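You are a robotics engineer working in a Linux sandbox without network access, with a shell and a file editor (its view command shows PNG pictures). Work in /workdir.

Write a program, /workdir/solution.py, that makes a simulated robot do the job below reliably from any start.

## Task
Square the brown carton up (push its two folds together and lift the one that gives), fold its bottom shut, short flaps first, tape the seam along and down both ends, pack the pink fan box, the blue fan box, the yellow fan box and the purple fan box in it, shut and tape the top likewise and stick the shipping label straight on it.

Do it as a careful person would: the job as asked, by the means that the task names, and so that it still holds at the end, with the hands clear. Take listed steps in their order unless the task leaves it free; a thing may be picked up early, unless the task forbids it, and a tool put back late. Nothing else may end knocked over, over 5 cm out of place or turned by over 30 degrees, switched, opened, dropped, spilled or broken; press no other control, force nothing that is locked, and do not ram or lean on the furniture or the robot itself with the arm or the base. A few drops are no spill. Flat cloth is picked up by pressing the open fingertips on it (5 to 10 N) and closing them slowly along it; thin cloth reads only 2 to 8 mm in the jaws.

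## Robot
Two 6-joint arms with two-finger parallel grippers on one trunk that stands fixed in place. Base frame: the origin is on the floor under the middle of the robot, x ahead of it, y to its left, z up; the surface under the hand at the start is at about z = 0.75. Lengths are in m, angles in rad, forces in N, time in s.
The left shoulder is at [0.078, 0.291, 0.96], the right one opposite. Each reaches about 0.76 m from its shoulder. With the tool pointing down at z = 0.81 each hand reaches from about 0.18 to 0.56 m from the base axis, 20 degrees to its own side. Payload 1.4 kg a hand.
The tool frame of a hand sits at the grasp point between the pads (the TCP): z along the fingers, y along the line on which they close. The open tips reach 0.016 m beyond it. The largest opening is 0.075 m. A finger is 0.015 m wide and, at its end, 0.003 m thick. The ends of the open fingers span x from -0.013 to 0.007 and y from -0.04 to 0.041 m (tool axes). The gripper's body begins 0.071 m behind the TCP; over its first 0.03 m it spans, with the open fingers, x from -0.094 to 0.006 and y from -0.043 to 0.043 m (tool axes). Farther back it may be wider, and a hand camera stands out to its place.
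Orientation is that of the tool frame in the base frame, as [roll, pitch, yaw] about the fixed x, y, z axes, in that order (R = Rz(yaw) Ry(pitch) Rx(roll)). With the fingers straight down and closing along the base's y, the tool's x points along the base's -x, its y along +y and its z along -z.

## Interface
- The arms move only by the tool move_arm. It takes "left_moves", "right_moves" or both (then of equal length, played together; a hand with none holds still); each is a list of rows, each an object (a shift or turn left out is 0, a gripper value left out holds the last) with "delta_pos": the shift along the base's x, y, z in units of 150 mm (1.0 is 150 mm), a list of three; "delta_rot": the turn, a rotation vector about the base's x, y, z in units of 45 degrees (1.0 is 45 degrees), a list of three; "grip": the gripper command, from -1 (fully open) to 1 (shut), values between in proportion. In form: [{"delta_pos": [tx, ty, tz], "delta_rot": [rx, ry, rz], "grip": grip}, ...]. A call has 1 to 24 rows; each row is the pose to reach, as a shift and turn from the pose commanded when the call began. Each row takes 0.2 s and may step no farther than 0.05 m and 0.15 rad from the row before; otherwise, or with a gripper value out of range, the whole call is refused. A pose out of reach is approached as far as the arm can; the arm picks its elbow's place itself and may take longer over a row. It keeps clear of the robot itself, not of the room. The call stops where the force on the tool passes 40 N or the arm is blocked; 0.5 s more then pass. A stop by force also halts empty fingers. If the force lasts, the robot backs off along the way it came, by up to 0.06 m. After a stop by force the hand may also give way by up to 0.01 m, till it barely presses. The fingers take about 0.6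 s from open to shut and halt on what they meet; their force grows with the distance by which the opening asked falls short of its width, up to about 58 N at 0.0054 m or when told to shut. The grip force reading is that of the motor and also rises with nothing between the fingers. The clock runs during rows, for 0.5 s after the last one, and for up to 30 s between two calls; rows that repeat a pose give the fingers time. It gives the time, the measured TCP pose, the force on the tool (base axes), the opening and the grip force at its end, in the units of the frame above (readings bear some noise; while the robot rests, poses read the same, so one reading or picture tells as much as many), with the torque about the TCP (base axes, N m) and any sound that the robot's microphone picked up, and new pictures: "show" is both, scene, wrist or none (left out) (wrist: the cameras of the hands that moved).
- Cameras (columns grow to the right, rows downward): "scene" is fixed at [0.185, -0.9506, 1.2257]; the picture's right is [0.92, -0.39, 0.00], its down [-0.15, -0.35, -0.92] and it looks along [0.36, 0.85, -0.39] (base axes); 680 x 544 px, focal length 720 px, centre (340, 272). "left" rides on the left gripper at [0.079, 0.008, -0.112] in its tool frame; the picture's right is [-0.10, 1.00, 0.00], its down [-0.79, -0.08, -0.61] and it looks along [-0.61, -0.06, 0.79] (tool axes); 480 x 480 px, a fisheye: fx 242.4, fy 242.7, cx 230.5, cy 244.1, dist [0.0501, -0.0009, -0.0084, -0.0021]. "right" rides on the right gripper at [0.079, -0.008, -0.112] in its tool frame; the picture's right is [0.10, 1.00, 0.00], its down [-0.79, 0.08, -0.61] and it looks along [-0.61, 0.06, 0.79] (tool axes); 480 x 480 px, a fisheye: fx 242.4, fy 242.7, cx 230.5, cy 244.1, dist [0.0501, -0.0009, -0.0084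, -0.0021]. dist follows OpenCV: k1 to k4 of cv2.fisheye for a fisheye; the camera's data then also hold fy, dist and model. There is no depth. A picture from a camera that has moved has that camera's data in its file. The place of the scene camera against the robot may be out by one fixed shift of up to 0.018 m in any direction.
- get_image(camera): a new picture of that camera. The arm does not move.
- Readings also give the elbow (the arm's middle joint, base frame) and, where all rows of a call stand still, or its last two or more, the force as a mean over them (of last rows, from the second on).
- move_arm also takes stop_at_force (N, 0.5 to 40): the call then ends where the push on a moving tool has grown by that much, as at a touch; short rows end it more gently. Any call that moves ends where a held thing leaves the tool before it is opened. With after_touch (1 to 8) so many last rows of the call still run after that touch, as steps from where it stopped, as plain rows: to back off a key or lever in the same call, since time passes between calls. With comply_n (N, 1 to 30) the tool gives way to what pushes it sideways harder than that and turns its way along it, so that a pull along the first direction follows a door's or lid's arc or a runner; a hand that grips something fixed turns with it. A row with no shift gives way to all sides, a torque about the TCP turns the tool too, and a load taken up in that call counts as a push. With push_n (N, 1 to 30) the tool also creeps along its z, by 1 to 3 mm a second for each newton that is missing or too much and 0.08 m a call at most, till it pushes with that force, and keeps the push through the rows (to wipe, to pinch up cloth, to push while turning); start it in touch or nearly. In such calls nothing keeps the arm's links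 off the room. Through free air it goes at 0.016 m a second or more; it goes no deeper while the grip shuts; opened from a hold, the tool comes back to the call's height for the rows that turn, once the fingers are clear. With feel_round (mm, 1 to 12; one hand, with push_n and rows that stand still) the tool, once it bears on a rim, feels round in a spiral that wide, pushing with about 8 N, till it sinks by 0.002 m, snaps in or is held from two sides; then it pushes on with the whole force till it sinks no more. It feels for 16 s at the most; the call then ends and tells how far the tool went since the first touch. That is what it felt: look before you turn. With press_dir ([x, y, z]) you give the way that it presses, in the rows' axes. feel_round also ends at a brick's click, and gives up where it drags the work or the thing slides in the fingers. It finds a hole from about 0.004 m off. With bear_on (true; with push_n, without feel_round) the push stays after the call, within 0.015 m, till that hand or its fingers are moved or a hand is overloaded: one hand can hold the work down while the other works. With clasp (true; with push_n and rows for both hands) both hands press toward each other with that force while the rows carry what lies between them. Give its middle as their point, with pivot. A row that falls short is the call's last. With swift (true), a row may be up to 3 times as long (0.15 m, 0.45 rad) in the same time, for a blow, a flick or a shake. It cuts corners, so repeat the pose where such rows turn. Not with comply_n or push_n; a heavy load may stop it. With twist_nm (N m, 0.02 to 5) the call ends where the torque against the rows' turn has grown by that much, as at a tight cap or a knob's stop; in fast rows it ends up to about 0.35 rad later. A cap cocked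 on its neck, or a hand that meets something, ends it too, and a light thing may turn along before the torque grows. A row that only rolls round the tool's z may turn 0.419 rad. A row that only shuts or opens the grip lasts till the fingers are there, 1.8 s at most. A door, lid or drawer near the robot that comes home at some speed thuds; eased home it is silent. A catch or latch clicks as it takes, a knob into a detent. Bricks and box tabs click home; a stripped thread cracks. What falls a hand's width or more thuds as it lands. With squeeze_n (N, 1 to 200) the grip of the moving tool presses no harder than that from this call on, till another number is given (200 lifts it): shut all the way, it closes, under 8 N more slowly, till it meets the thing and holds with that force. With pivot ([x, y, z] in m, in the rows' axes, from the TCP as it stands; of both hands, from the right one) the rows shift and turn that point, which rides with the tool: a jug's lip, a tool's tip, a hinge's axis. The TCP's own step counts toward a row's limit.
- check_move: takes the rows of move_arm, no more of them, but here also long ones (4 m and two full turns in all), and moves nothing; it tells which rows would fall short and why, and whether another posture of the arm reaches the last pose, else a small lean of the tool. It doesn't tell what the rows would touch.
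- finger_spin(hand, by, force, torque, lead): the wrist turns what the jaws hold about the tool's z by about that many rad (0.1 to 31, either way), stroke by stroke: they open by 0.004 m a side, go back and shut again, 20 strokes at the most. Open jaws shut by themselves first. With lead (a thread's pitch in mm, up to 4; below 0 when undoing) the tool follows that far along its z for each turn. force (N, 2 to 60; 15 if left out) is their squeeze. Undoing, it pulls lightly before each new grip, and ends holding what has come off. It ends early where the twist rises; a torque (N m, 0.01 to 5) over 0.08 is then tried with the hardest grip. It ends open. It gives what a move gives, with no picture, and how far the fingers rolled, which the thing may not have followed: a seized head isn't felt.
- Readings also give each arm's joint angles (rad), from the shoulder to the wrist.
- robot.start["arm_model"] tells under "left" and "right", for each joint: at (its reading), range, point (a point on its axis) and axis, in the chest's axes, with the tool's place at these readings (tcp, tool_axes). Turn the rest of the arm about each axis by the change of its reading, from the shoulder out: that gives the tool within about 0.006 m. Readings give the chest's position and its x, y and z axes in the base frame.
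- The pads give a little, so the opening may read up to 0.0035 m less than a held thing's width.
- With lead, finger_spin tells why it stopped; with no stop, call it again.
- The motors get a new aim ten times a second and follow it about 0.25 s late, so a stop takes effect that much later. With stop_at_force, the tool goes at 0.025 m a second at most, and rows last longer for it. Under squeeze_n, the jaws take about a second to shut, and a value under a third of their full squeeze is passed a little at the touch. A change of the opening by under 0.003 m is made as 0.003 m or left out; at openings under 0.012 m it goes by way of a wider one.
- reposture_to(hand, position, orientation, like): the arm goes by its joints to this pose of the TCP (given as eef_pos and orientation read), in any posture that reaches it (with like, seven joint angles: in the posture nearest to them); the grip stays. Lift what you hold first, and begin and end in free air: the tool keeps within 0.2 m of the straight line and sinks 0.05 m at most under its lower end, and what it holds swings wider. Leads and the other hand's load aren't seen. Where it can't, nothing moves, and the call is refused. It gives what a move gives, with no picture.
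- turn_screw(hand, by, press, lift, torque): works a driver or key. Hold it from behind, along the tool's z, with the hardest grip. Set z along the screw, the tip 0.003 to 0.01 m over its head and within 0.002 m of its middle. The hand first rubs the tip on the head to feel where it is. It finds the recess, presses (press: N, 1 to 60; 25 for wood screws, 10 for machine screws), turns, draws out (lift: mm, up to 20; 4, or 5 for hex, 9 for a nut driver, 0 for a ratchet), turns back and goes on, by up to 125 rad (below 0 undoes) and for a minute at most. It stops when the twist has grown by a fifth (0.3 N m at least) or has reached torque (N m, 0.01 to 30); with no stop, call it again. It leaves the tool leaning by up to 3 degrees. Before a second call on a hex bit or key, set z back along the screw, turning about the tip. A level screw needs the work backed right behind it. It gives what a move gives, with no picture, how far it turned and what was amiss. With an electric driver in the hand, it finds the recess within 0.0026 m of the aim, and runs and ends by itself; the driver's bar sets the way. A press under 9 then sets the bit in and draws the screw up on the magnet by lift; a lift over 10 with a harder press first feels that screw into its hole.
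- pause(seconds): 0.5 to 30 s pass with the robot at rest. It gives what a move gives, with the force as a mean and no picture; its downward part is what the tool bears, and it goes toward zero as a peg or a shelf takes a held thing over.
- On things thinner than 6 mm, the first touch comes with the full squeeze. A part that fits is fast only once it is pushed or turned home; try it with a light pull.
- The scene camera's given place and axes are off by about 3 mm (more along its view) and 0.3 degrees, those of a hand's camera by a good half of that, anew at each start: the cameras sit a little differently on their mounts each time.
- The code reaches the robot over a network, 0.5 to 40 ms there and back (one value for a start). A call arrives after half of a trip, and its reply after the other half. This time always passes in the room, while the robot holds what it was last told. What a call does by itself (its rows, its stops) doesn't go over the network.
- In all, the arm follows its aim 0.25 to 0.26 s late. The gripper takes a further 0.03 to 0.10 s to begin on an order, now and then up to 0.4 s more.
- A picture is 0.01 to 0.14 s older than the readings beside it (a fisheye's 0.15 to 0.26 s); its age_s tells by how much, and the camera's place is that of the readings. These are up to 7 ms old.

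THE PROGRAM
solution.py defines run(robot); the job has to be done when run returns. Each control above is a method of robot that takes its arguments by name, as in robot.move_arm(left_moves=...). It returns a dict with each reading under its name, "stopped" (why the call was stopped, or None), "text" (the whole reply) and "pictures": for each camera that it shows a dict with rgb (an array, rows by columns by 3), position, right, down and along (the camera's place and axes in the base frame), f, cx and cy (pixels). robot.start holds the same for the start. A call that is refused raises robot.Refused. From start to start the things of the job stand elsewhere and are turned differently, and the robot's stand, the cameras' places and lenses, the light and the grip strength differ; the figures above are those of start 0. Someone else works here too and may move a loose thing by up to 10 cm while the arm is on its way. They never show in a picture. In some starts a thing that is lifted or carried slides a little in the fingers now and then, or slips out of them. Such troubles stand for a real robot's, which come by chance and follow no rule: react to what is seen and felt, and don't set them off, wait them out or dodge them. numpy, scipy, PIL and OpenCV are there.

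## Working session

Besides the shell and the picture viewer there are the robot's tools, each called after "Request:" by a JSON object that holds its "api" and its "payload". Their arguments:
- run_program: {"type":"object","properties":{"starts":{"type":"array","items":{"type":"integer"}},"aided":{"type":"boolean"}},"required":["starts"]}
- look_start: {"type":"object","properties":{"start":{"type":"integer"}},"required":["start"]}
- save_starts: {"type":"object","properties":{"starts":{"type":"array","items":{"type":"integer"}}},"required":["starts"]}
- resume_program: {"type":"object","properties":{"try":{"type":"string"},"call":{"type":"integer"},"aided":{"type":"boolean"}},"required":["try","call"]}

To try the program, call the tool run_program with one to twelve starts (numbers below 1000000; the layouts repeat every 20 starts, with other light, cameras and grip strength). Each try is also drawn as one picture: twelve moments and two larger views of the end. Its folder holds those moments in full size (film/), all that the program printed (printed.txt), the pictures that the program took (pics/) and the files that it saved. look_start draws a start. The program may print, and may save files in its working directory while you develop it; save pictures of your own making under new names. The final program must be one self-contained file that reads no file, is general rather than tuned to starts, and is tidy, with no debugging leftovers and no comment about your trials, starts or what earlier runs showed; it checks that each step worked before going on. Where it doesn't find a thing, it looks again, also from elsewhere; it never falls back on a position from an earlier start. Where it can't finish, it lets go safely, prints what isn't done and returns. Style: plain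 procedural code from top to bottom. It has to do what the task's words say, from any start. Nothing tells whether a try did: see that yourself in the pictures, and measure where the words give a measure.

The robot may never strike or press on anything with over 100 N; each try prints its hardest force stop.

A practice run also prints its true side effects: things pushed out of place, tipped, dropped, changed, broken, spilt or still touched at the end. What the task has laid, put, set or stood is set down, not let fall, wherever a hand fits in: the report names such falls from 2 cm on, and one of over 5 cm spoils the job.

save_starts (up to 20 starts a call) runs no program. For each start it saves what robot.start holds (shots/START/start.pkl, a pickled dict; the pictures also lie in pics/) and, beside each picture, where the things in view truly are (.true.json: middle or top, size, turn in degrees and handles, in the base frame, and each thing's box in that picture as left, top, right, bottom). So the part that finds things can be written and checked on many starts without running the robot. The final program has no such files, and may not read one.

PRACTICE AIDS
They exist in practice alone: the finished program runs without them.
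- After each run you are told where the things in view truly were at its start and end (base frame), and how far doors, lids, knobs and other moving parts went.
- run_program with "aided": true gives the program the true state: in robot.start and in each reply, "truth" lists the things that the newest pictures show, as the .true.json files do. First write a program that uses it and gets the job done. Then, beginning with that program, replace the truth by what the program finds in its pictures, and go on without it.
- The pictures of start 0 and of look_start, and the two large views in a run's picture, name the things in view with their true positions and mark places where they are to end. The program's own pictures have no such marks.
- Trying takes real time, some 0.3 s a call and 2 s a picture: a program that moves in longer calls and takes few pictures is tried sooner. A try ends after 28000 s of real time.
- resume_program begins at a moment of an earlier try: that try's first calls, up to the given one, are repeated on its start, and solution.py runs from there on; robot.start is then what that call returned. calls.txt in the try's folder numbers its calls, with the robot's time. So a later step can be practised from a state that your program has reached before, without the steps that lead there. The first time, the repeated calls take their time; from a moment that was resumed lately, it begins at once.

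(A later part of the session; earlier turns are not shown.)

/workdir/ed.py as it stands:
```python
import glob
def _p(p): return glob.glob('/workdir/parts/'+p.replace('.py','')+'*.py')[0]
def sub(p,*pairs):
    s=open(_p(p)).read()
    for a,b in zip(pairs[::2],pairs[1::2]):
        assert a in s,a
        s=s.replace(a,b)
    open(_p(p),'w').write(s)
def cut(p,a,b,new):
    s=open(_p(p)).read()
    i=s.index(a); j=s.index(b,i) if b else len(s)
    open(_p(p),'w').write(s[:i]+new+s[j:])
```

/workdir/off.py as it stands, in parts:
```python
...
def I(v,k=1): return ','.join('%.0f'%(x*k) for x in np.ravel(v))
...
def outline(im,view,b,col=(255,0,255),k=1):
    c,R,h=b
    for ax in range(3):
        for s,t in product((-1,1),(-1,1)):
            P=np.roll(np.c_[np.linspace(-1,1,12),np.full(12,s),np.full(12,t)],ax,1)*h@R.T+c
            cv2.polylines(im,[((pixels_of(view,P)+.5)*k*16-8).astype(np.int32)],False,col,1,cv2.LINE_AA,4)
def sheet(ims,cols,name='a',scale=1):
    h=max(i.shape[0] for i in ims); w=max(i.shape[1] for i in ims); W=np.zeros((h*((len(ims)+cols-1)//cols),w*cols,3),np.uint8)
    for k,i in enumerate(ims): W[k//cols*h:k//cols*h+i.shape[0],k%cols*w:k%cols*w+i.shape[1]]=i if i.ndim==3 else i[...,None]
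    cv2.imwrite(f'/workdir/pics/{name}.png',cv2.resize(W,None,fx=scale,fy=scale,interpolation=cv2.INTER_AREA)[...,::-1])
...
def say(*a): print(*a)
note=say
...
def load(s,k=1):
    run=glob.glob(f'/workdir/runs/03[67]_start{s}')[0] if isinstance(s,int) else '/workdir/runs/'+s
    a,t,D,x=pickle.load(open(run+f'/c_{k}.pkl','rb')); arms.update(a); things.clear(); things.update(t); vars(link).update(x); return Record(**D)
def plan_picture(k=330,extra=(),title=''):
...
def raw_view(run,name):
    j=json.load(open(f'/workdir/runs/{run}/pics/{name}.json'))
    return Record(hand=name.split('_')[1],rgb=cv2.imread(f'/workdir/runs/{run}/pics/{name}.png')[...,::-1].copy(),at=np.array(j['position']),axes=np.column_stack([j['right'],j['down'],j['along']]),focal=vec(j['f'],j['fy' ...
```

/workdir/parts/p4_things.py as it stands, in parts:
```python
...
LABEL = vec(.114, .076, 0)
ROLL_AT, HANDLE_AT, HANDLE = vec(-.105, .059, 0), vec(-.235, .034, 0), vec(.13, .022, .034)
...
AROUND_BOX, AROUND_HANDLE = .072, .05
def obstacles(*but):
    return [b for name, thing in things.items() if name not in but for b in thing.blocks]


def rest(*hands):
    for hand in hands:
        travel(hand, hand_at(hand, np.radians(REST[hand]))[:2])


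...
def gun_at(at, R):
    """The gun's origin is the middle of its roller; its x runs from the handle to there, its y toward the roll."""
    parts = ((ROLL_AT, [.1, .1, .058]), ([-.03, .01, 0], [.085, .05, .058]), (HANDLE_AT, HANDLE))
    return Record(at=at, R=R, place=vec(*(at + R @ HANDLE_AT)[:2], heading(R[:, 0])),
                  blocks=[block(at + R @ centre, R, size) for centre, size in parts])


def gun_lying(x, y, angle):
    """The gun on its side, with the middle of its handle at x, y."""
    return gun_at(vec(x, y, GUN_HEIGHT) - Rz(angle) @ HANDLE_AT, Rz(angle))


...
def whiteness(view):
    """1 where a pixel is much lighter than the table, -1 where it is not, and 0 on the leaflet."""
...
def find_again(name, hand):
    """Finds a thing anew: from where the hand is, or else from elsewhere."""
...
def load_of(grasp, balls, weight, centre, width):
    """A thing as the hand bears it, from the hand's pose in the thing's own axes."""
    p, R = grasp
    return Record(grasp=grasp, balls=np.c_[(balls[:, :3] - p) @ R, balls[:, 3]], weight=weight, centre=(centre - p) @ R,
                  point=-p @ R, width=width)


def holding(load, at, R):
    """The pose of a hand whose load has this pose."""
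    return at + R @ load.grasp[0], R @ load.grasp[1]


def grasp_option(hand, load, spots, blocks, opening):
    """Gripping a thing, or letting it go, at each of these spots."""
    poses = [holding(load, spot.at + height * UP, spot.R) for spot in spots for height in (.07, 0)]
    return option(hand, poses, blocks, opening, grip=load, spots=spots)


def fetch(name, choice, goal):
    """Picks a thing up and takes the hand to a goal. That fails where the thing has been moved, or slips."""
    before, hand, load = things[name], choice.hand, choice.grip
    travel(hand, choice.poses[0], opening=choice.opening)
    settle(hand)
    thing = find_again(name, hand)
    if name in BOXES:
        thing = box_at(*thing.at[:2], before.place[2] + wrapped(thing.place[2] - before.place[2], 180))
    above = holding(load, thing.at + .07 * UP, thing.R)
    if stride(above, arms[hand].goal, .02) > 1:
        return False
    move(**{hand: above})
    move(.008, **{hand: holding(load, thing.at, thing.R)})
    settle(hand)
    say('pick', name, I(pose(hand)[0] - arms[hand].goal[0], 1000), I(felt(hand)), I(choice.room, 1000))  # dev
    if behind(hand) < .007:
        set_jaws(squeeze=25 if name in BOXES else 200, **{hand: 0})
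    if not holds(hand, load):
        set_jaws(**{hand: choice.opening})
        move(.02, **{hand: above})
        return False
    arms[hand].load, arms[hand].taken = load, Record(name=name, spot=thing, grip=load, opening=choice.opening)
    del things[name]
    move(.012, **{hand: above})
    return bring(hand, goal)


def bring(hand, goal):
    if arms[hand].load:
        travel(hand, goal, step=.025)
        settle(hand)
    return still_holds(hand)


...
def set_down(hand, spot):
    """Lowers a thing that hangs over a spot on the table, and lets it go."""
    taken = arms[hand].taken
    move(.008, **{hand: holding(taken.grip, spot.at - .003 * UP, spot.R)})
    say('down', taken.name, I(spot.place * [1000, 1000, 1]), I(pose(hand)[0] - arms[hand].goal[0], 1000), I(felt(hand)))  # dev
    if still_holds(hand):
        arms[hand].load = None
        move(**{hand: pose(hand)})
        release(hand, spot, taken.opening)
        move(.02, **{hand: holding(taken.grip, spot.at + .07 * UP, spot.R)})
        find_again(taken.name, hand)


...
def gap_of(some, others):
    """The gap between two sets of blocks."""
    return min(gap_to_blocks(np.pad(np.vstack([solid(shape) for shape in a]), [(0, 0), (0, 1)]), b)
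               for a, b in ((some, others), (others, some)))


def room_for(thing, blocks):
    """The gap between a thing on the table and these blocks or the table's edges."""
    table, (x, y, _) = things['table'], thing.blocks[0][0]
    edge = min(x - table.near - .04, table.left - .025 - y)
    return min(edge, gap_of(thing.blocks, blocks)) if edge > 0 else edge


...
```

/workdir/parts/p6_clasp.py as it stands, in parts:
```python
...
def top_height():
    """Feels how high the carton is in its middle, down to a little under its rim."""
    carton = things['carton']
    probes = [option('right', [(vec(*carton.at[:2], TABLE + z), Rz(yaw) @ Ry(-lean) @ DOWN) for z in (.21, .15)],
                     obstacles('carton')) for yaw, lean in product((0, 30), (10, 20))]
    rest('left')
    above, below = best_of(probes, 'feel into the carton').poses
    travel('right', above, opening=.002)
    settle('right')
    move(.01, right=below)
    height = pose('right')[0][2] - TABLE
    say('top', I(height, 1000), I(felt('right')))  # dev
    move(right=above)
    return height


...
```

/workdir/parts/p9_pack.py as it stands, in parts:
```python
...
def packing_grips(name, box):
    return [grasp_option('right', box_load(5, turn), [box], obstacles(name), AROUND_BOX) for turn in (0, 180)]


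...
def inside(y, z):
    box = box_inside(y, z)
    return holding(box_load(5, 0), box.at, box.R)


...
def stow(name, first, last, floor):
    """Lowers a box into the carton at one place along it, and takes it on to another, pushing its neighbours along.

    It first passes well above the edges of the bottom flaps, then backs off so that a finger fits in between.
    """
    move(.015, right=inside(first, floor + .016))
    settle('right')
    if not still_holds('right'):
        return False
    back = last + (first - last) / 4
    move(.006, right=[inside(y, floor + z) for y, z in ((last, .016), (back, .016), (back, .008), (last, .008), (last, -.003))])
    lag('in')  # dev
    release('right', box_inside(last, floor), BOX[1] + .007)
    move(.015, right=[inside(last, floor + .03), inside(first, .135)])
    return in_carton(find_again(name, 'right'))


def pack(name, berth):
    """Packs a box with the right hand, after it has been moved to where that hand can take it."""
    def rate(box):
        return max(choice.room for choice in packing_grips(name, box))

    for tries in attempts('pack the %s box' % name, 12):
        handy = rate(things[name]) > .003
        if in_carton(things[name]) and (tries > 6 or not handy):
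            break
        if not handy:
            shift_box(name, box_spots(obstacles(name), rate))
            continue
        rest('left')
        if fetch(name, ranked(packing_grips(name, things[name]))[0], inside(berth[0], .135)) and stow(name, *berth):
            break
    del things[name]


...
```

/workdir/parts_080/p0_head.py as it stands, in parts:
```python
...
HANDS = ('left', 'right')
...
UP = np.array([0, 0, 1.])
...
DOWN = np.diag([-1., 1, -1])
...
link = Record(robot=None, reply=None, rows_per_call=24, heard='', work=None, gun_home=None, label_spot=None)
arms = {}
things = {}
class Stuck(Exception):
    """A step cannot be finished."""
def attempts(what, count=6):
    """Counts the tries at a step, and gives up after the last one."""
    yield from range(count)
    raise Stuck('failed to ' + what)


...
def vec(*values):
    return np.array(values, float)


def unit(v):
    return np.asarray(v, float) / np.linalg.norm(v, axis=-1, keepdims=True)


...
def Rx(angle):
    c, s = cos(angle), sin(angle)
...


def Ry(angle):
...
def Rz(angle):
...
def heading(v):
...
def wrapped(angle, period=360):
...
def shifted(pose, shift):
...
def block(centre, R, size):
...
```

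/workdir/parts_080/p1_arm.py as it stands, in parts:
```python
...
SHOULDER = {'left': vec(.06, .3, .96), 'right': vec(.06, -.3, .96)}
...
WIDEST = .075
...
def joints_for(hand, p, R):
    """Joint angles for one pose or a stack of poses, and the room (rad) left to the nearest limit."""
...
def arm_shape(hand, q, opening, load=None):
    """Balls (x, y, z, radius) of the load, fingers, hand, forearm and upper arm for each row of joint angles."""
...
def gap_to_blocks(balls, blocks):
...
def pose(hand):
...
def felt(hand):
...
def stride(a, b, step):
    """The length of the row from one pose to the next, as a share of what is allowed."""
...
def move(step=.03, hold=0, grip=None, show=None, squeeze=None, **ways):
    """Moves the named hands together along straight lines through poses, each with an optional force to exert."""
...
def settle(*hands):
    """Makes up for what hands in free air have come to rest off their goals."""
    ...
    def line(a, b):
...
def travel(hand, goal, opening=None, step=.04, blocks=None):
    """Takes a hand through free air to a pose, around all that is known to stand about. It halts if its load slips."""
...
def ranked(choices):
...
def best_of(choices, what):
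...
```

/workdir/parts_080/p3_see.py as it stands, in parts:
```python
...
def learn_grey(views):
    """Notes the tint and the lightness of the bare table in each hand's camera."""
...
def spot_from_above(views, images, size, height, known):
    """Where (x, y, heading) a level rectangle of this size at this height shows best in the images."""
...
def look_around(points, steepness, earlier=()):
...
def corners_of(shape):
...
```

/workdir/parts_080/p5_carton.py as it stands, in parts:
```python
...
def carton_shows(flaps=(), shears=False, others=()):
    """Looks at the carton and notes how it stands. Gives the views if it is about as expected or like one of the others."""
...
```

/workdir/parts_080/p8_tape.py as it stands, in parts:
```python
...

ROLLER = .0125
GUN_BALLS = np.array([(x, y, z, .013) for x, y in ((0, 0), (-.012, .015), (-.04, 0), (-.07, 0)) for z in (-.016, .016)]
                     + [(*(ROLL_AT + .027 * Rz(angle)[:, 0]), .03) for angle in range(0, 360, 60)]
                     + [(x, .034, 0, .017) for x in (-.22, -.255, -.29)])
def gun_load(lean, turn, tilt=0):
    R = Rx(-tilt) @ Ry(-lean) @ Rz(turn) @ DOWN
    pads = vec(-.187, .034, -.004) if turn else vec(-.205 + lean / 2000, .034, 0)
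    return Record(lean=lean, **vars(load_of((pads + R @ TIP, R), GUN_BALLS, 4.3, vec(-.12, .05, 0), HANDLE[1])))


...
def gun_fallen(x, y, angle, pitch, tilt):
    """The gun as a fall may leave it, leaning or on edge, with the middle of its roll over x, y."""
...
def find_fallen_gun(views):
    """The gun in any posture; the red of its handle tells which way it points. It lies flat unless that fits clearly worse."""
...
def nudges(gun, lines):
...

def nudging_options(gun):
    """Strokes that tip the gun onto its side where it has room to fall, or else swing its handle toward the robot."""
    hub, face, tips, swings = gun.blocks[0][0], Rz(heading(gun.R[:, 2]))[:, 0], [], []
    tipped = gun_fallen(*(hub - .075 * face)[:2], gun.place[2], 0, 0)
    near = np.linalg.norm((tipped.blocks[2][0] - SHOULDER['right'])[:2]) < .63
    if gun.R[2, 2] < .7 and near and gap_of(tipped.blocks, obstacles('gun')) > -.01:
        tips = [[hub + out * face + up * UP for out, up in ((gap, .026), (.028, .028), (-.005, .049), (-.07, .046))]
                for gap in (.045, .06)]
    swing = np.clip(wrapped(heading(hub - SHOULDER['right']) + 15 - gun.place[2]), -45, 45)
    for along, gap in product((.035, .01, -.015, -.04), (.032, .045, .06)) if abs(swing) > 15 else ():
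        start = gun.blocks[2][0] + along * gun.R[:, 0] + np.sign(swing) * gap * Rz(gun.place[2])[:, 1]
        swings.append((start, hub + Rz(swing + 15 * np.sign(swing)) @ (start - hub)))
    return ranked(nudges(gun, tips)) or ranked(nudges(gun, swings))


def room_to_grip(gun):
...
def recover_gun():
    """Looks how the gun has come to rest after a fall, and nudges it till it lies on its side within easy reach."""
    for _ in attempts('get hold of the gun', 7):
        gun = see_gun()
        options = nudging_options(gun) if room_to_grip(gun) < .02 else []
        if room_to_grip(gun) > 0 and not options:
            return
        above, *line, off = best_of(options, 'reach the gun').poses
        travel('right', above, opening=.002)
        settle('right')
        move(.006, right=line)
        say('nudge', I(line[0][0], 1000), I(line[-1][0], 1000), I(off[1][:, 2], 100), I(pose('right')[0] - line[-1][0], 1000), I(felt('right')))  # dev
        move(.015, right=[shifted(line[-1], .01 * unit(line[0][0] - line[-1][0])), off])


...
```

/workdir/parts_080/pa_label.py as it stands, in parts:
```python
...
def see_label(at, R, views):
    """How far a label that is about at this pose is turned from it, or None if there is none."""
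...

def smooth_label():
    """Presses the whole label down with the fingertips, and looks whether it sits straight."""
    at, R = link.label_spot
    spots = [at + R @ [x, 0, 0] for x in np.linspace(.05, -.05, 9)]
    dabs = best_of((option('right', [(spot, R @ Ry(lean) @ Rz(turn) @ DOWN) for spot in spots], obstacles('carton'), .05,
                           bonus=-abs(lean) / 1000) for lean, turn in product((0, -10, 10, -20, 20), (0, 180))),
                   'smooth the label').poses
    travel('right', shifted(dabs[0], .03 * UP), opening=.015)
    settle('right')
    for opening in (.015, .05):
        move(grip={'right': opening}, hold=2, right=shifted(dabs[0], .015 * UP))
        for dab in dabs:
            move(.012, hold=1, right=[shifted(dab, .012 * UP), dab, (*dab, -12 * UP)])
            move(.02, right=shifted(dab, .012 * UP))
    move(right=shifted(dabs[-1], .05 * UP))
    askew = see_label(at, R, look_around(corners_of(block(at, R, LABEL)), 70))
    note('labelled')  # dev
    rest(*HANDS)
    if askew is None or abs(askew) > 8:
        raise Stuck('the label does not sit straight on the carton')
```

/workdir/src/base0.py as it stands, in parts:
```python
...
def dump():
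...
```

View /workdir/pics/a.png

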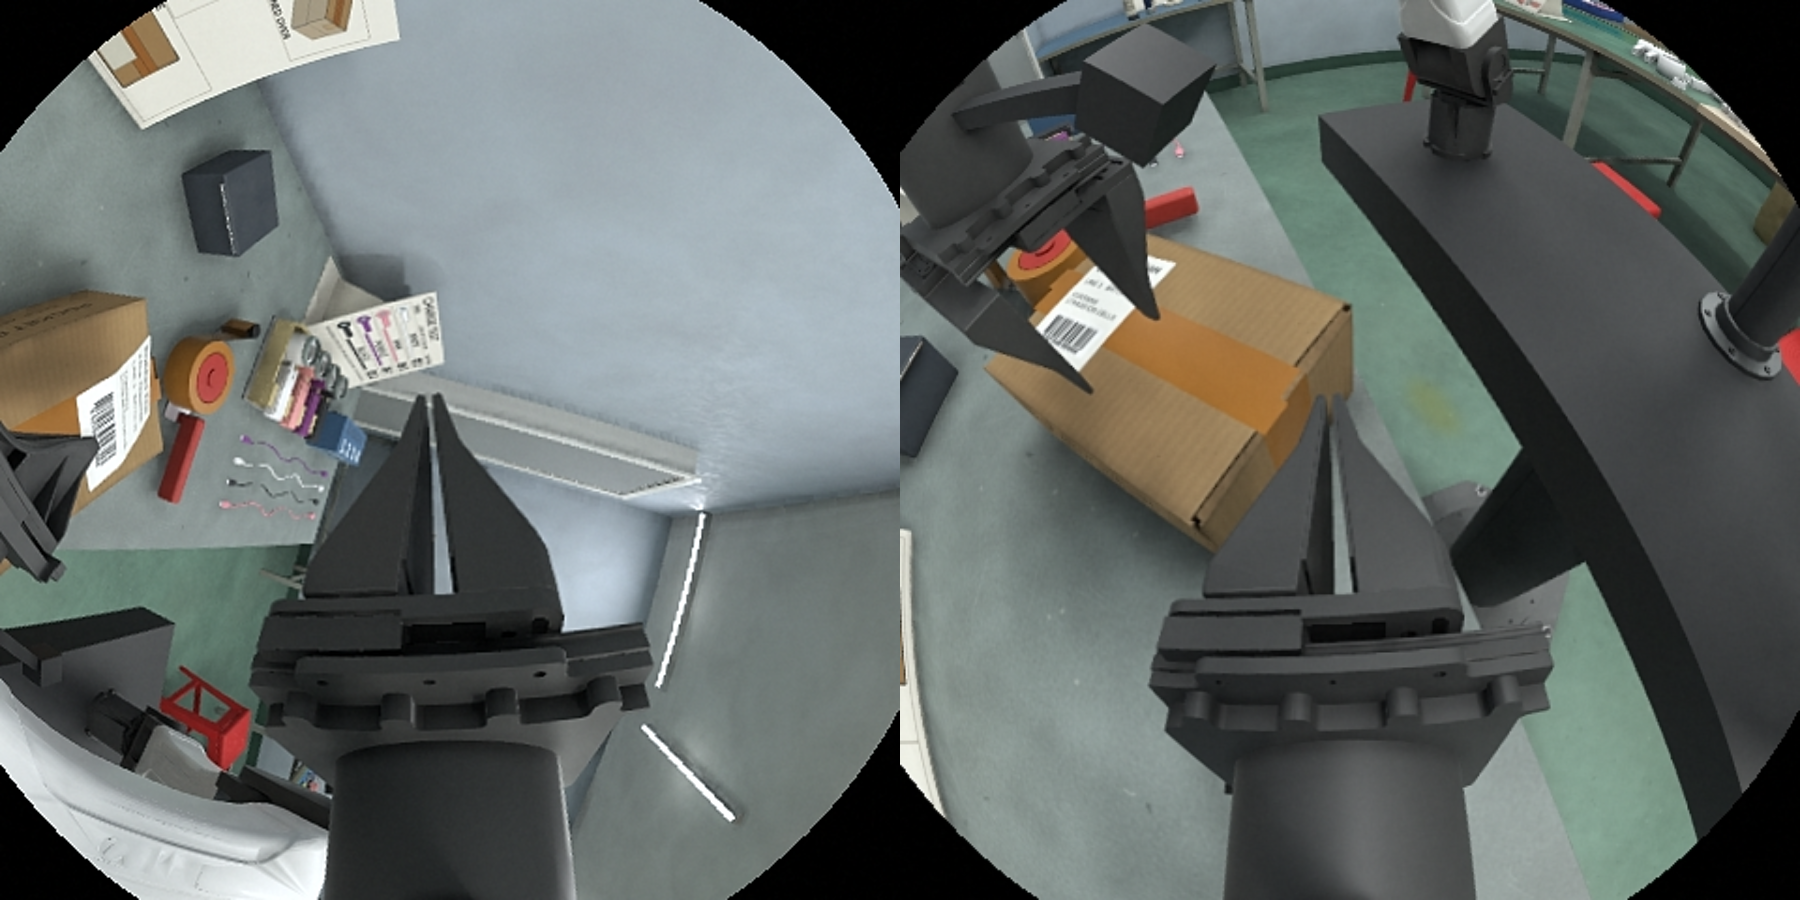

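```bash
cd /workdir; cat > e10.py <<'E'
from ed import *
sub('pa','''def smooth_label():
    """Presses the whole label down with the fingertips, and looks whether it sits straight."""
    at, R = link.label_spot
    spots''','''def dab_label(at, R):
    spots''','''    move(right=shifted(dabs[-1], .05 * UP))
    askew = see_label(at, R, look_around(corners_of(block(at, R, LABEL)), 70))
    note('labelled')  # dev
    rest(*HANDS)
    if askew is None or abs(askew) > 8:
''','''    move(right=shifted(dabs[-1], .05 * UP))


def smooth_label():
    """Presses the whole label down with the fingertips, wherever it has come to lie, and looks whether it sits straight."""
    for _ in attempts('find the label on the carton', 3):
        at, R = link.label_spot
        dab_label(at, R)
        views = look_around(corners_of(block(at, R, LABEL)), 70)
        askew = see_label(at, R, views)
        if askew is not None and abs(askew) < 8:
            break
        x, y, angle = spot_from_above(views, [whiteness(view) for view in views], LABEL[:2], at[2], [at])
        link.label_spot = vec(x, y, at[2]), Rz(angle)
    note('labelled')  # dev
    rest(*HANDS)
    if abs(wrapped(heading(R[:, 0]) + askew - things['carton'].angle, 90)) > 8:
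''')
sub('p9','''    move(.015, right=inside(first, floor + .016))
    settle('right')
''','''    move(.015, right=inside(first, floor + .016))
    if arms['right'].load and pose('right')[0][2] > inside(first, floor + .034)[0][2]:
        move(.015, right=inside(first, .135))
        raise Stuck('the %s box does not go into the carton' % name)
    settle('right')
''','''def pack(name, berth):''','''def follow_carton():
    """Looks whether the carton has been moved, and if so notes its new place."""
    before = things['carton']
    if carton_shows() and stride((before.at, before.R), (things['carton'].at, things['carton'].R), .008) < 1:
        things['carton'] = before


def pack(name, berth):''','''        rest('left')
        if fetch(name, ranked(packing_grips(name, things[name]))[0], inside''','''        grip = ranked(packing_grips(name, things[name]))[0]
        follow_carton()
        rest('left')
        if fetch(name, grip, inside''')
E
python3 e10.py; grep -n -A8 "def wrapped\|def attempts\|^BOX " parts/p0_head.py parts/p2*.py | head -60; cat > e8.py <<'E'
from off import *
import os
def pics(run): return sorted((os.path.basename(f)[:-4] for f in glob.glob(f'runs/{run}/pics/*.png') if 'scene' not in f),key=lambda n:int(n.split('_')[0]))
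load('075_start230',14); run='082_start250'
learn_grey([raw_view(run,n) for n in pics(run)[:18]])
views=[raw_view(run,n) for n in ('874_left','876_right')]
at,R=vec(.421,-.136,.856),Rz(-52)
DEV=Record(T={})
print(see_label(at,R,views))
x,y,a=spot_from_above(views, [whiteness(view) for view in views], LABEL[:2], at[2], [at]); print(x,y,a, see_label(vec(x,y,at[2]),Rz(a),views))
load('074_start214',12); run='082_start254'
learn_grey([raw_view(run,n) for n in pics(run)[:18]])
N=pics(run); print(N[-16:])
print(open(f'runs/{run}/printed.txt').read())
V=[raw_view(run,n) for n in N[-3:]]
things['gun']=gun_lying(.75,-.45,139)
g=things['gun']=find_fallen_gun(V); print(g.at,g.place,g.R,[b[0] for b in g.blocks])
pickle.dump(g,open('/tmp/g254.pkl','wb'))
ims=[]
for v in V:
    im=v.rgb.copy()
    for b in g.blocks: outline(im,v,b)
    ims.append(im)
sheet(ims+[plan_picture(500)],4)
E
rm -f pics/a.png; python3 e8.py
```

```text
parts/p0_head.py:22:BOX = np.array([.125, .05, .04])
parts/p0_head.py-23-FEEDER = np.array([.118, .12, .075])
parts/p0_head.py-24-FLAT_TOP = .013
parts/p0_head.py-25-
parts/p0_head.py-26-link = Record(robot=None, reply=None, rows_per_call=24, heard='', work=None, gun_home=None, label_spot=None)
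parts/p0_head.py-27-arms = {}
parts/p0_head.py-28-things = {}
parts/p0_head.py-29-
parts/p0_head.py-30-
--
parts/p0_head.py:35:def attempts(what, count=6):
parts/p0_head.py-36-    """Counts the tries at a step, and gives up after the last one."""
parts/p0_head.py-37-    yield from range(count)
parts/p0_head.py-38-    raise Stuck('failed to ' + what)
parts/p0_head.py-39-
parts/p0_head.py-40-
parts/p0_head.py-41-# ---------------------------------------------------------------- geometry
parts/p0_head.py-42-
parts/p0_head.py-43-def vec(*values):
--
parts/p0_head.py:86:def wrapped(angle, period=360):
parts/p0_head.py-87-    return (angle + period / 2) % period - period / 2
parts/p0_head.py-88-
parts/p0_head.py-89-
parts/p0_head.py-90-def shifted(pose, shift):
parts/p0_head.py-91-    return (pose[0] + shift, *pose[1:])
parts/p0_head.py-92-
parts/p0_head.py-93-
parts/p0_head.py-94-def block(centre, R, size):
Traceback (most recent call last):
  File "/workdir/e8.py", line 9, in <module>
    print(see_label(at,R,views))
          ~~~~~~~~~^^^^^^^^^^^^
  File "/workdir/parts/pa_label.py", line 43, in see_label
    keep('label', views, (at, R)); say('label', I(x * [1000, 1000, 1]), '%.2f' % match, *[I(DEV.T['shipping label'][k], f) for k, f in (('centre', 1000), ('yaw', 1), ('tilt', 1), ('foot_top_z', 1000)) if 'shipping label' in DEV.T])  # dev
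                                                                                                                                                                                                                                ^^^
NameError: name 'DEV' is not defined
```

View /workdir/pics/a.png

```text
The path /workdir/pics/a.png does not exist. Please provide a valid path.
```

```bash
cd /workdir; sed -i 's/^DEV=Record(T={})/import off; off.DEV=Record(T={})/' e8.py; rm -f pics/a.png; python3 e8.py
```

```text
label -17,-75,-87 0.64
-86.79684416557612
label -0,-1,-2 0.64
0.40500000000000025 -0.20999999999999952 42.0 -2.293358194068168
['884_left', '886_right', '914_right', '916_right', '918_right', '920_right', '923_right', '925_right', '927_right', '937_left', '939_right', '941_left', '943_right', '945_right', '947_right', '949_right']
The left hand has lost the pink box.
The right hand has lost the pink box.
The right hand has lost the yellow box.
The right hand has lost the gun.
Trouble: there is no room to reach the gun
Trouble: there is no room to reach the gun
Trouble: there is no room to reach the gun
Not done: tape the top, put the tape gun back, lay the label on, smooth the label down

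fallen 810,-465,127 783,-436,136 7,79,8 672,3542
[ 0.617 -0.266  0.769] [  0.783  -0.436 135.525] [[-0.707 -0.013  0.707]
 [ 0.695 -0.196  0.692]
 [ 0.13   0.98   0.148]] [array([ 0.69 , -0.351,  0.813]), array([ 0.638, -0.289,  0.775]), array([ 0.783, -0.436,  0.772])]
```

View /workdir/pics/a.png

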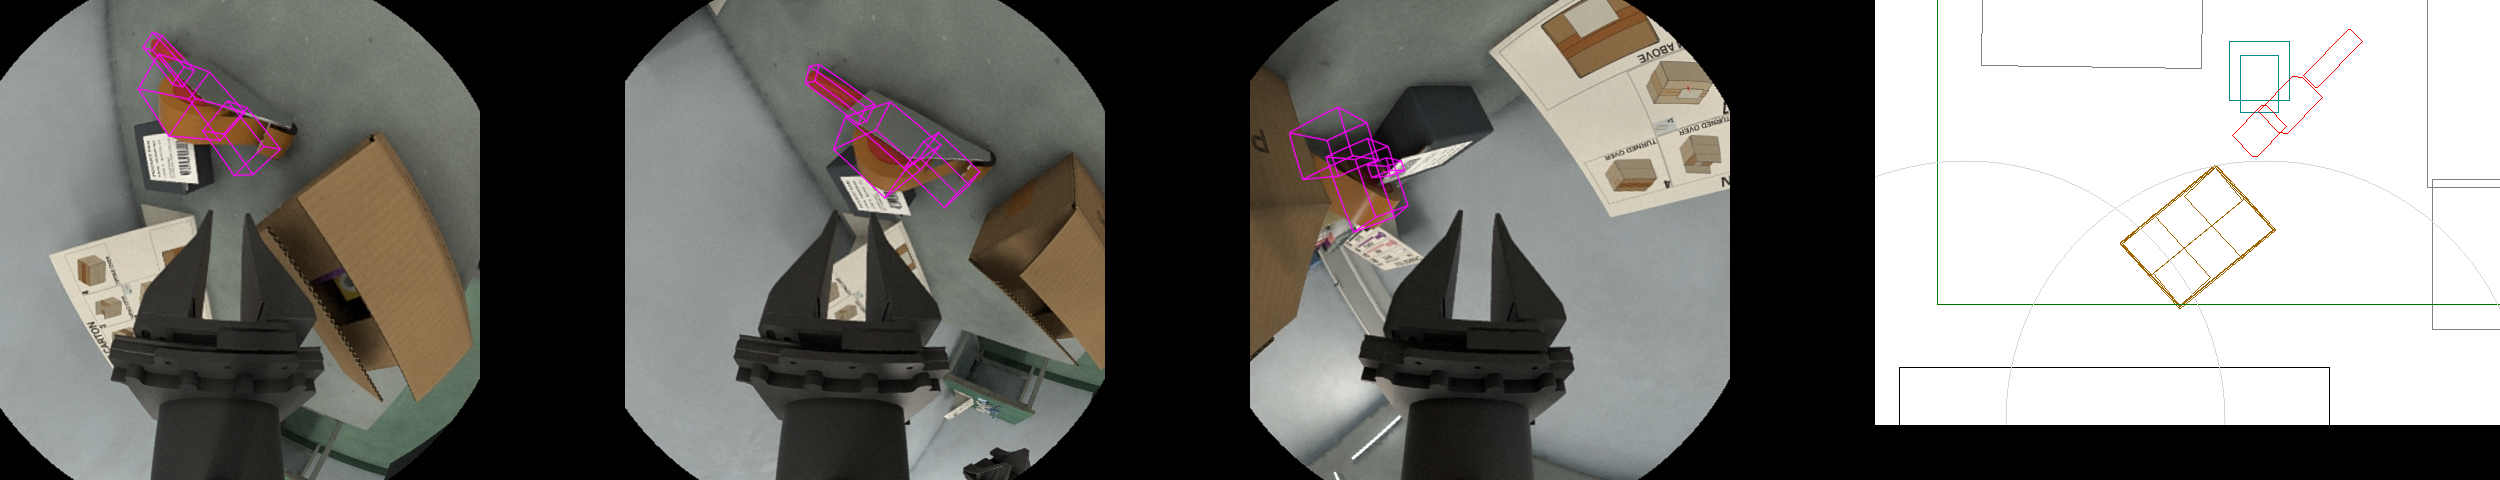

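```bash
cd /workdir; cat mk.py; cat > e11.py <<'E'
from ed import *
sub('p4','''    move(**{hand: above})
    move(.008, **{hand: holding(load, thing.at, thing.R)})
''','''    return pick_up(name, thing, choice) and bring(hand, goal)


def pick_up(name, thing, choice):
    hand, load = choice.hand, choice.grip
    above = holding(load, thing.at + .07 * UP, thing.R)
    move(**{hand: above})
    move(.008, **{hand: holding(load, thing.at, thing.R)})
''','''    above = holding(load, thing.at + .07 * UP, thing.R)
    if stride(above, arms[hand].goal, .02) > 1:
''','''    if stride(holding(load, thing.at + .07 * UP, thing.R), arms[hand].goal, .02) > 1:
''','''    move(.012, **{hand: above})
    return bring(hand, goal)
''','''    move(.012, **{hand: above})
    return True
''','''        find_again(taken.name, hand)
''','''        if spot.R[2, 2] > .9:
            find_again(taken.name, hand)
''')
sub('p8','''def nudging_options(gun):
    """Strokes that tip the gun onto its side where it has room to fall, or else swing its handle toward the robot."""
    hub, face, tips, swings = gun.blocks[0][0], Rz(heading(gun.R[:, 2]))[:, 0], [], []
    tipped = gun_fallen(*(hub - .075 * face)[:2], gun.place[2], 0, 0)
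    near = np.linalg.norm((tipped.blocks[2][0] - SHOULDER['right'])[:2]) < .63
    if gun.R[2, 2] < .7 and near and gap_of(tipped.blocks, obstacles('gun')) > -.01:
        tips = [[hub + out * face + up * UP for out, up in ((gap, .026), (.028, .028), (-.005, .049), (-.07, .046))]
                for gap in (.045, .06)]
    swing = np.clip(wrapped(heading(hub - SHOULDER['right']) + 15 - gun.place[2]), -45, 45)
    for along, gap in product((.035, .01, -.015, -.04), (.032, .045, .06)) if abs(swing) > 15 else ():
        start = gun.blocks[2][0] + along * gun.R[:, 0] + np.sign(swing) * gap * Rz(gun.place[2])[:, 1]
        swings.append((start, hub + Rz(swing + 15 * np.sign(swing)) @ (start - hub)))
    return ranked(nudges(gun, tips)) or ranked(nudges(gun, swings))
''','''def face_of(gun):
    return Rz(heading(gun.R[:, 2]))[:, 0]


def tipped(gun):
    return gun_fallen(*(gun.blocks[0][0] - .075 * face_of(gun))[:2], gun.place[2], 0, 0)


def swing_needed(gun):
    """The turn that brings the gun's handle toward the robot."""
    return wrapped(heading(gun.blocks[0][0] - SHOULDER['right']) + 15 - gun.place[2])


def tipping_lines(gun):
    """Strokes over the roll that tip the gun onto its side, where it has room to fall and stays within reach."""
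    near = np.linalg.norm((tipped(gun).blocks[2][0] - SHOULDER['right'])[:2]) < .63
    if gun.R[2, 2] < .7 and near and gap_of(tipped(gun).blocks, obstacles('gun')) > -.01:
        for gap in (.045, .06):
            yield [gun.blocks[0][0] + out * face_of(gun) + up * UP for out, up in ((gap, .026), (.028, .028), (-.005, .049), (-.07, .046))]


def swinging_lines(gun):
    hub, swing = gun.blocks[0][0], np.clip(swing_needed(gun), -45, 45)
    for along, gap in product((.035, .01, -.015, -.04), (.032, .045, .06)) if abs(swing) > 15 else ():
        start = gun.blocks[2][0] + along * gun.R[:, 0] + np.sign(swing) * gap * Rz(gun.place[2])[:, 1]
        yield start, hub + Rz(swing + 15 * np.sign(swing)) @ (start - hub)


def carrying_options(gun):
    """Grips across the roll of a gun that stands on edge, to take it to where it can be tipped over."""
    blocks, posture, grips = obstacles('gun'), (7, 90) if gun.R[2, 1] > 0 else (20, -90), []
    upright = Rz(gun.place[2]) @ Ry(-np.degrees(np.arcsin(gun.R[2, 0]))) @ Rx(posture[1])
    gun = gun_at(gun.blocks[0][0] - upright @ ROLL_AT, upright)
    for lean, turn in product(range(-45, 46, 15), (0, 180)):
        grasp = ROLL_AT + .012 * upright[2], upright.T @ Rz(gun.place[2]) @ Ry(lean) @ Rz(turn) @ DOWN
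        grips += ranked([grasp_option('right', load_of(grasp, GUN_BALLS, GUN_WEIGHT, GUN_CENTRE, .054), [gun], blocks, WIDEST)])
    for x, y, angle in product((.44, .5, .56), (-.4, -.46, -.52, -.58), range(-180, 180, 30)) if grips else ():
        spot = gun_fallen(x, y, angle, *posture)
        room = min(room_for(spot, blocks), room_for(tipped(spot), blocks))
        for grip in grips if room > 0 and list(tipping_lines(spot)) else ():
            choice = grasp_option('right', grip.grip, [gun, spot], blocks, WIDEST)
            choice.bonus = min(room, .05) - abs(swing_needed(spot)) / 2000
            yield choice


def carry_on_edge(choice):
    travel('right', choice.poses[0], opening=WIDEST)
    settle('right')
    if pick_up('gun', choice.spots[0], choice) and bring('right', choice.poses[2]):
        set_down('right', choice.spots[1])


def nudge(choice):
    above, *line, off = choice.poses
    travel('right', above, opening=.002)
    settle('right')
    move(.006, right=line)
    say('nudge', I(line[0][0], 1000), I(line[-1][0], 1000), I(off[1][:, 2], 100), I(pose('right')[0] - line[-1][0], 1000), I(felt('right')))  # dev
    move(.015, right=[shifted(line[-1], .01 * unit(line[0][0] - line[-1][0])), off])
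''','''and nudges it till it lies''','''and moves it till it lies''','''        options = nudging_options(gun) if room_to_grip(gun) < .02 else []
        if room_to_grip(gun) > 0 and not options:
            return
        above, *line, off = best_of(options, 'reach the gun').poses
        travel('right', above, opening=.002)
        settle('right')
        move(.006, right=line)
        say('nudge', I(line[0][0], 1000), I(line[-1][0], 1000), I(off[1][:, 2], 100), I(pose('right')[0] - line[-1][0], 1000), I(felt('right')))  # dev
        move(.015, right=[shifted(line[-1], .01 * unit(line[0][0] - line[-1][0])), off])
''','''        if room_to_grip(gun) >= .02:
            return
        tips, swings = ranked(nudges(gun, tipping_lines(gun))), ranked(nudges(gun, swinging_lines(gun)))
        carries = ranked(carrying_options(gun)) if abs(gun.R[2, 2]) < .3 and not tips else []
        if carries:
            carry_on_edge(carries[0])
        elif tips or swings or room_to_grip(gun) <= 0:
            nudge(best_of(tips or swings, 'reach the gun'))
        else:
            return
''','''GUN_BALLS, 4.3, vec(-.12, .05, 0), HANDLE[1])''','''GUN_BALLS, GUN_WEIGHT, GUN_CENTRE, HANDLE[1])''','''ROLLER = .0125
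''','''ROLLER = .0125
GUN_WEIGHT, GUN_CENTRE = 4.3, vec(-.12, .05, 0)
''')
E
python3 e11.py; cat > e8.py <<'E'
from off import *
load('074_start214',12)
g=things['gun']=pickle.load(open('/tmp/g254.pkl','rb'))
for dy in (0,-.01,-.02):
  g2=gun_at(g.at+[0,dy,0],g.R)
  t=time.time(); C=ranked(carrying_options(g2)); print(len(C),time.time()-t)
  for c in C[:2]: print(c.room,c.bonus,c.spots[1].place,c.spots[1].blocks[0][0],c.poses[1][1][:,2], len(ranked(nudges(c.spots[1],tipping_lines(c.spots[1])))), room_to_grip(tipped(c.spots[1])))
load(14)
gun=things['gun']; print(gun.place)
for post in ((7,90),(20,-90)):
 for x,y,a in product((.56,.62,.68),(-.45,-.55),range(-180,180,30)):
  s=gun_fallen(x,y,a,*post)
  if room_for(s,obstacles('gun'))<0: continue
  for lean,turn,tilt in product((25,5,-10),(0,),(14,-14)):
    ld=gun_load(lean,turn,tilt); up=gun_at(s.at+.015*UP,s.R)
    c=grasp_option('right',ld,[gun,up],obstacles('gun'),AROUND_HANDLE)
    if c.room>0: print(post,x,y,a,lean,tilt,round(c.room,3),len(list(tipping_lines(s))),len(ranked(carrying_options(s)))); break
E
python3 e8.py
```

```text
#!/usr/bin/env python3
"""mk.py final | mk.py LAST [RUN FIRST] [extra.py]: builds solution.py; prints the resume call"""
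import sys,glob,pickle
a=sys.argv[1:]; extra=[x for x in a if x.endswith('.py')]; a=[x for x in a if not x.endswith('.py')]
s=''.join(open(f).read() for f in sorted(glob.glob('/workdir/parts/p*.py')))
if a[0]=='final': s=''.join(l for l in s.splitlines(True) if not l.rstrip().endswith('# dev'))
else:
    run=glob.glob(f'/workdir/runs/{a[1]}*' if '_' not in a[1] else f'/workdir/runs/{a[1]}')[0].split('/')[-1] if len(a)>1 else None
    s+=open('/workdir/parts/dev.py').read()+''.join(open(f).read() for f in extra)+f"RESUME={run!r}; FIRST={a[2] if run else 0}; LAST={a[0]}\n"
    if run: print('resume',run,'call',pickle.load(open(f'/workdir/runs/{run}/c_{a[2]}.pkl','rb'))[2]['calls'])
compile(s,'solution.py','exec'); open('/workdir/solution.py','w').write(s)
0 0.0019097328186035156
0 0.0012466907501220703
0 0.0012197494506835938
[ 0.422 -0.463  9.75 ]
(7, 90) 0.56 -0.45 -30 25 14 0.015 2 26
(7, 90) 0.62 -0.45 -30 25 14 0.015 2 26
(7, 90) 0.68 -0.45 -90 25 14 0.008 0 0
(7, 90) 0.68 -0.45 -30 25 14 0.015 0 13
(20, -90) 0.56 -0.45 0 25 -14 0.002 2 26
(20, -90) 0.56 -0.45 30 5 -14 0.018 0 26
(20, -90) 0.56 -0.55 0 5 -14 0.029 0 26
(20, -90) 0.62 -0.45 0 25 -14 0.012 2 26
(20, -90) 0.62 -0.45 30 5 -14 0.029 0 13
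(20, -90) 0.62 -0.55 0 25 -14 0.012 0 13
(20, -90) 0.68 -0.45 0 25 -14 0.012 2 13
(20, -90) 0.68 -0.45 30 25 -14 0.012 0 0
(20, -90) 0.68 -0.55 0 25 -14 0.012 0 0
```

```bash
cd /workdir; cat parts/dev.py; cat > e8.py <<'E'
from off import *
load('074_start214',12)
gun=things['gun']=pickle.load(open('/tmp/g254.pkl','rb')); print(things['label'].place)
for up in (.012,.025):
 for cant in (0,10,20):
  for lean in (-60,-45,-30,30,45,60):
   out=[]
   for turn in (0,180):
    R=Rz(gun.place[2])@Rx(-cant)@Ry(lean)@Rz(turn)@DOWN; p=gun.blocks[0][0]+up*UP
    q,r=joints_for('right',np.array([p+.07*UP,p]),np.array([R,R])); b=arm_shape('right',q,WIDEST)
    out+=[r.round(2),gap_to_blocks(b,obstacles('gun'))]
   print(up,cant,lean,R[:,2],*out)
E
python3 e8.py
```

```text
import pickle, os, traceback, time, copy
np.set_printoptions(precision=3, suppress=True, linewidth=200)
DEV = Record(calls=0, log=[], T={}, gauge=np.zeros(3), step='', kept=0)
def I(v, k=1): return ','.join('%.0f' % (x * k) for x in np.ravel(v))
def say(*a):
    with open('dev.txt', 'a') as f: print('#%d' % DEV.calls, *a, file=f)
def variant(): return int(os.getcwd().split('start')[-1].split('_')[0]) // 20
class Spy:
    def __init__(s, r): s.r = r; s.start = r.start; s.Refused = r.Refused
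    def __getattr__(s, n):
        def f(**k):
            t0 = time.time(); r = getattr(s.r, n)(**k); DEV.calls += 1; t0 = time.time() - t0
            if t0 > 40:
                say('!! SLOW %.0f' % t0); DEV.slow = getattr(DEV, 'slow', 0) + t0
                if DEV.slow > 700: raise RuntimeError('slow')
            for t in r.get('truth', []) or []: DEV.T[t['name'].replace('brown carton ', '')] = dict(t, call=DEV.calls)
            DEV.log.append({a: b for a, b in r.items() if a != 'pictures'} | {'call': DEV.calls, 'step': DEV.step})
            if r.get('stopped'): say('STOP', r['stopped'][:150])
            if r.get('heard'): say('heard', r['heard'])
            for l in r.get('text', '').split('\n'):
                if 'out of reach' in l or 'leant' in l: say('!!', l[:12], l[-90:])
            return r
        return f
def keep(tag, views, extra=None):
    V = [Record(**{k: cv2.imencode('.png', x)[1] if k == 'rgb' else x for k, x in vars(v).items() if k not in ('colour', 'share', 'trust', 'hidden')}) for v in views]
    pickle.dump(dict(views=V, arms=arms, things=things, T=DEV.T, gauge=DEV.gauge, extra=extra, call=DEV.calls), open('k%04d_%s.pkl' % (DEV.calls, tag), 'wb'))
def true_carton(T=None):
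    T = T or DEV.T
    if not all(n in T for n in ('left wall', 'right wall', 'back wall')): return None
    l, r = np.array(T['left wall']['centre']), np.array(T['right wall']['centre']); y = unit(l - r)
    ax = -np.array(T['left wall']['axis']); x = unit(ax - y * (ax @ y))
    return (l + r) / 2 + DEV.gauge, np.column_stack([x, y, np.cross(x, y)])
def note(*tag):
    c = true_carton(); T = DEV.T
    say(*tag, *(('C', I(c[0], 1000), 'y%.0f/%.0f up%.0f' % (heading(c[1][:, 1]) - 90, np.degrees(np.arcsin(c[1][2, 1])), np.degrees(np.arccos(np.clip(c[1][2, 0], -1, 1)))), '' if T['left wall']['call'] == T['right wall']['call'] == DEV.calls else 'old') if c else ()),
        ' '.join('%s%.0f' % (''.join(w[0] for w in n.split()[:2]), t['now']) for n, t in sorted(T.items()) if 'now' in t and abs(t['now']) > 3.5 and ('flap' in n or n == 'left wall')),
        'F', I(link.reply['left_force']), I(link.reply['right_force']))
def where(e): return ' '.join('%s:%d' % (f.name, f.lineno) for f in traceback.extract_tb(e.__traceback__)[1:] if f.name not in ('succeeds', 'carry_out', 'attempts', 'best_of'))
def load_pose(hand):
    (p, R), grasp = pose(hand), arms[hand].load.grasp
    return p - R @ grasp[1].T @ grasp[0], R @ grasp[1].T
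def run(robot):
    connect(Spy(robot)); names = [s[1].__name__ for s in STEPS]
    if RESUME:
        a, t, d, extra = pickle.load(open(f'/workdir/runs/{RESUME}/c_{FIRST}.pkl', 'rb')); arms.update(a); things.update(t); vars(DEV).update(d); DEV.log = []; vars(link).update(extra)
        for h in HANDS:
            vars(arms[h]).setdefault('taken', None); link.gun_home = link.gun_home or things['gun']
            if behind(h) > .007: say('REPLAY OFF', h, I(behind(h), 1000)); arms[h].goal[2].any() or resync(h)
    try:
        for k in range(FIRST, min(LAST + 1, len(STEPS)) + 1):
            pickle.dump((arms, things, {**vars(DEV), 'log': []}, {a: b for a, b in vars(link).items() if a not in ('robot', 'reply')}), open(f'c_{k}.pkl', 'wb'))
            if k > min(LAST, len(STEPS) - 1): break
            DEV.step = names[k]; say('==', k, names[k], 't=%.0f' % link.reply['t'])
            if not carry_out(STEPS[k][1]) and names[k] != 'put_gun_back': say('FAIL'); break
        say('END t=%.0f' % link.reply['t'])
    except Exception as e:
        say('FAIL', type(e).__name__, e, where(e))
    pickle.dump(DEV.log, open('log.pkl', 'wb'))
def lag(*tag): note(*tag, *['d' + I(things['carton'].R.T @ (pose(h)[0] - arms[h].goal[0]), 1000) for h in HANDS])
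def true_gun():
    t = DEV.T.get('red tape gun')
    if not t or t['call'] != DEV.calls or not arms['right'].load: return ''
    at, R = load_pose('right')
    return 'h' + I(R.T @ (np.array(t['handles'][0]) + DEV.gauge - at) - HANDLE_AT, 1000)
[ 0.732 -0.288 -0.104]
0.012 0 -60 [-0.618  0.607 -0.5  ] [-2.74 -2.68] [-0.004 -0.008] [-3.04 -3.05] [ 0.011 -0.01 ]
0.012 0 -45 [-0.505  0.495 -0.707] [-2.37 -2.26] [-0.001  0.004] [-2.78 -2.74] [ 0.    -0.009]
0.012 0 -30 [-0.357  0.35  -0.866] [-1.93 -1.78] [0.036 0.033] [-2.44 -2.35] [-0.003 -0.004]
0.012 0 30 [ 0.357 -0.35  -0.866] [-0.31 -0.31] [ 0.065 -0.005] [-0.57 -0.39] [ 0.051 -0.002]
0.012 0 45 [ 0.505 -0.495 -0.707] [-0.36 -0.36] [ 0.063 -0.007] [-0.06  0.11] [ 0.057 -0.005]
0.012 0 60 [ 0.618 -0.607 -0.5  ] [-0.5 -0.5] [ 0.036 -0.009] [0.43 0.55] [ 0.023 -0.007]
0.012 10 -60 [-0.557  0.669 -0.492] [-2.61 -2.55] [ 0.004 -0.006] [-2.99 -2.99] [ 0.019 -0.01 ]
0.012 10 -45 [-0.419  0.583 -0.696] [-2.19 -2.08] [0.011 0.014] [-2.67 -2.62] [ 0.008 -0.008]
0.012 10 -30 [-0.251  0.458 -0.853] [-1.71 -1.56] [0.051 0.049] [-2.27 -2.18] [0.005 0.005]
0.012 10 30 [ 0.462 -0.243 -0.853] [-0.28 -0.28] [0.072 0.002] [-0.28 -0.1 ] [0.064 0.002]
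0.012 10 45 [ 0.591 -0.408 -0.696] [-0.31 -0.31] [ 0.07 -0.  ] [0.21 0.37] [0.06  0.002]
0.012 10 60 [ 0.679 -0.545 -0.492] [-0.4 -0.4] [ 0.043 -0.008] [0.64 0.75] [0.023 0.   ]
0.012 20 -60 [-0.498  0.729 -0.47 ] [-2.5  -2.44] [ 0.003 -0.006] [-2.94 -2.94] [ 0.025 -0.008]
0.012 20 -45 [-0.335  0.668 -0.664] [-2.03 -1.92] [0.021 0.024] [-2.57 -2.52] [ 0.006 -0.006]
0.012 20 -30 [-0.149  0.562 -0.814] [-1.49 -1.34] [0.067 0.055] [-2.11 -2.02] [0.013 0.014]
0.012 20 30 [ 0.564 -0.139 -0.814] [-0.25 -0.25] [0.069 0.009] [0.   0.18] [0.07 0.01]
0.012 20 45 [ 0.674 -0.323 -0.664] [-0.24 -0.24] [0.067 0.007] [0.47 0.62] [0.059 0.009]
0.012 20 60 [ 0.738 -0.485 -0.47 ] [-0.3 -0.3] [ 0.051 -0.004] [0.85 0.95] [0.023 0.005]
0.025 0 -60 [-0.618  0.607 -0.5  ] [-2.76 -2.68] [ 0.004 -0.006] [-3.05 -3.04] [ 0.017 -0.009]
0.025 0 -45 [-0.505  0.495 -0.707] [-2.4  -2.28] [0.005 0.003] [-2.8  -2.74] [ 0.009 -0.008]
0.025 0 -30 [-0.357  0.35  -0.866] [-1.96 -1.81] [0.034 0.036] [-2.47 -2.36] [ 0.001 -0.004]
0.025 0 30 [ 0.357 -0.35  -0.866] [-0.31 -0.31] [0.078 0.008] [-0.61 -0.42] [0.062 0.001]
0.025 0 45 [ 0.505 -0.495 -0.707] [-0.36 -0.36] [0.075 0.006] [-0.1   0.08] [0.067 0.008]
0.025 0 60 [ 0.618 -0.607 -0.5  ] [-0.5 -0.5] [ 0.047 -0.004] [0.4  0.53] [0.033 0.005]
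0.025 10 -60 [-0.557  0.669 -0.492] [-2.63 -2.56] [ 0.013 -0.006] [-2.99 -2.99] [ 0.025 -0.01 ]
0.025 10 -45 [-0.419  0.583 -0.696] [-2.22 -2.1 ] [0.014 0.013] [-2.69 -2.63] [ 0.016 -0.005]
0.025 10 -30 [-0.251  0.458 -0.853] [-1.74 -1.58] [0.051 0.053] [-2.3  -2.19] [0.007 0.004]
0.025 10 30 [ 0.462 -0.243 -0.853] [-0.28 -0.28] [0.085 0.015] [-0.33 -0.13] [0.075 0.014]
0.025 10 45 [ 0.591 -0.408 -0.696] [-0.31 -0.31] [0.081 0.013] [0.17 0.35] [0.072 0.015]
0.025 10 60 [ 0.679 -0.545 -0.492] [-0.4 -0.4] [ 0.054 -0.001] [0.61 0.74] [0.033 0.005]
0.025 20 -60 [-0.498  0.729 -0.47 ] [-2.51 -2.44] [ 0.004 -0.004] [-2.94 -2.94] [ 0.028 -0.007]
0.025 20 -45 [-0.335  0.668 -0.664] [-2.06 -1.94] [0.021 0.023] [-2.59 -2.53] [ 0.008 -0.007]
0.025 20 -30 [-0.149  0.562 -0.814] [-1.53 -1.37] [0.065 0.06 ] [-2.14 -2.03] [0.013 0.014]
0.025 20 30 [ 0.564 -0.139 -0.814] [-0.25 -0.25] [0.08  0.022] [-0.04  0.15] [0.081 0.023]
0.025 20 45 [ 0.674 -0.323 -0.664] [-0.24 -0.24] [0.077 0.02 ] [0.43 0.6 ] [0.071 0.016]
0.025 20 60 [ 0.738 -0.485 -0.47 ] [-0.3 -0.3] [0.063 0.006] [0.82 0.94] [0.033 0.005]
```

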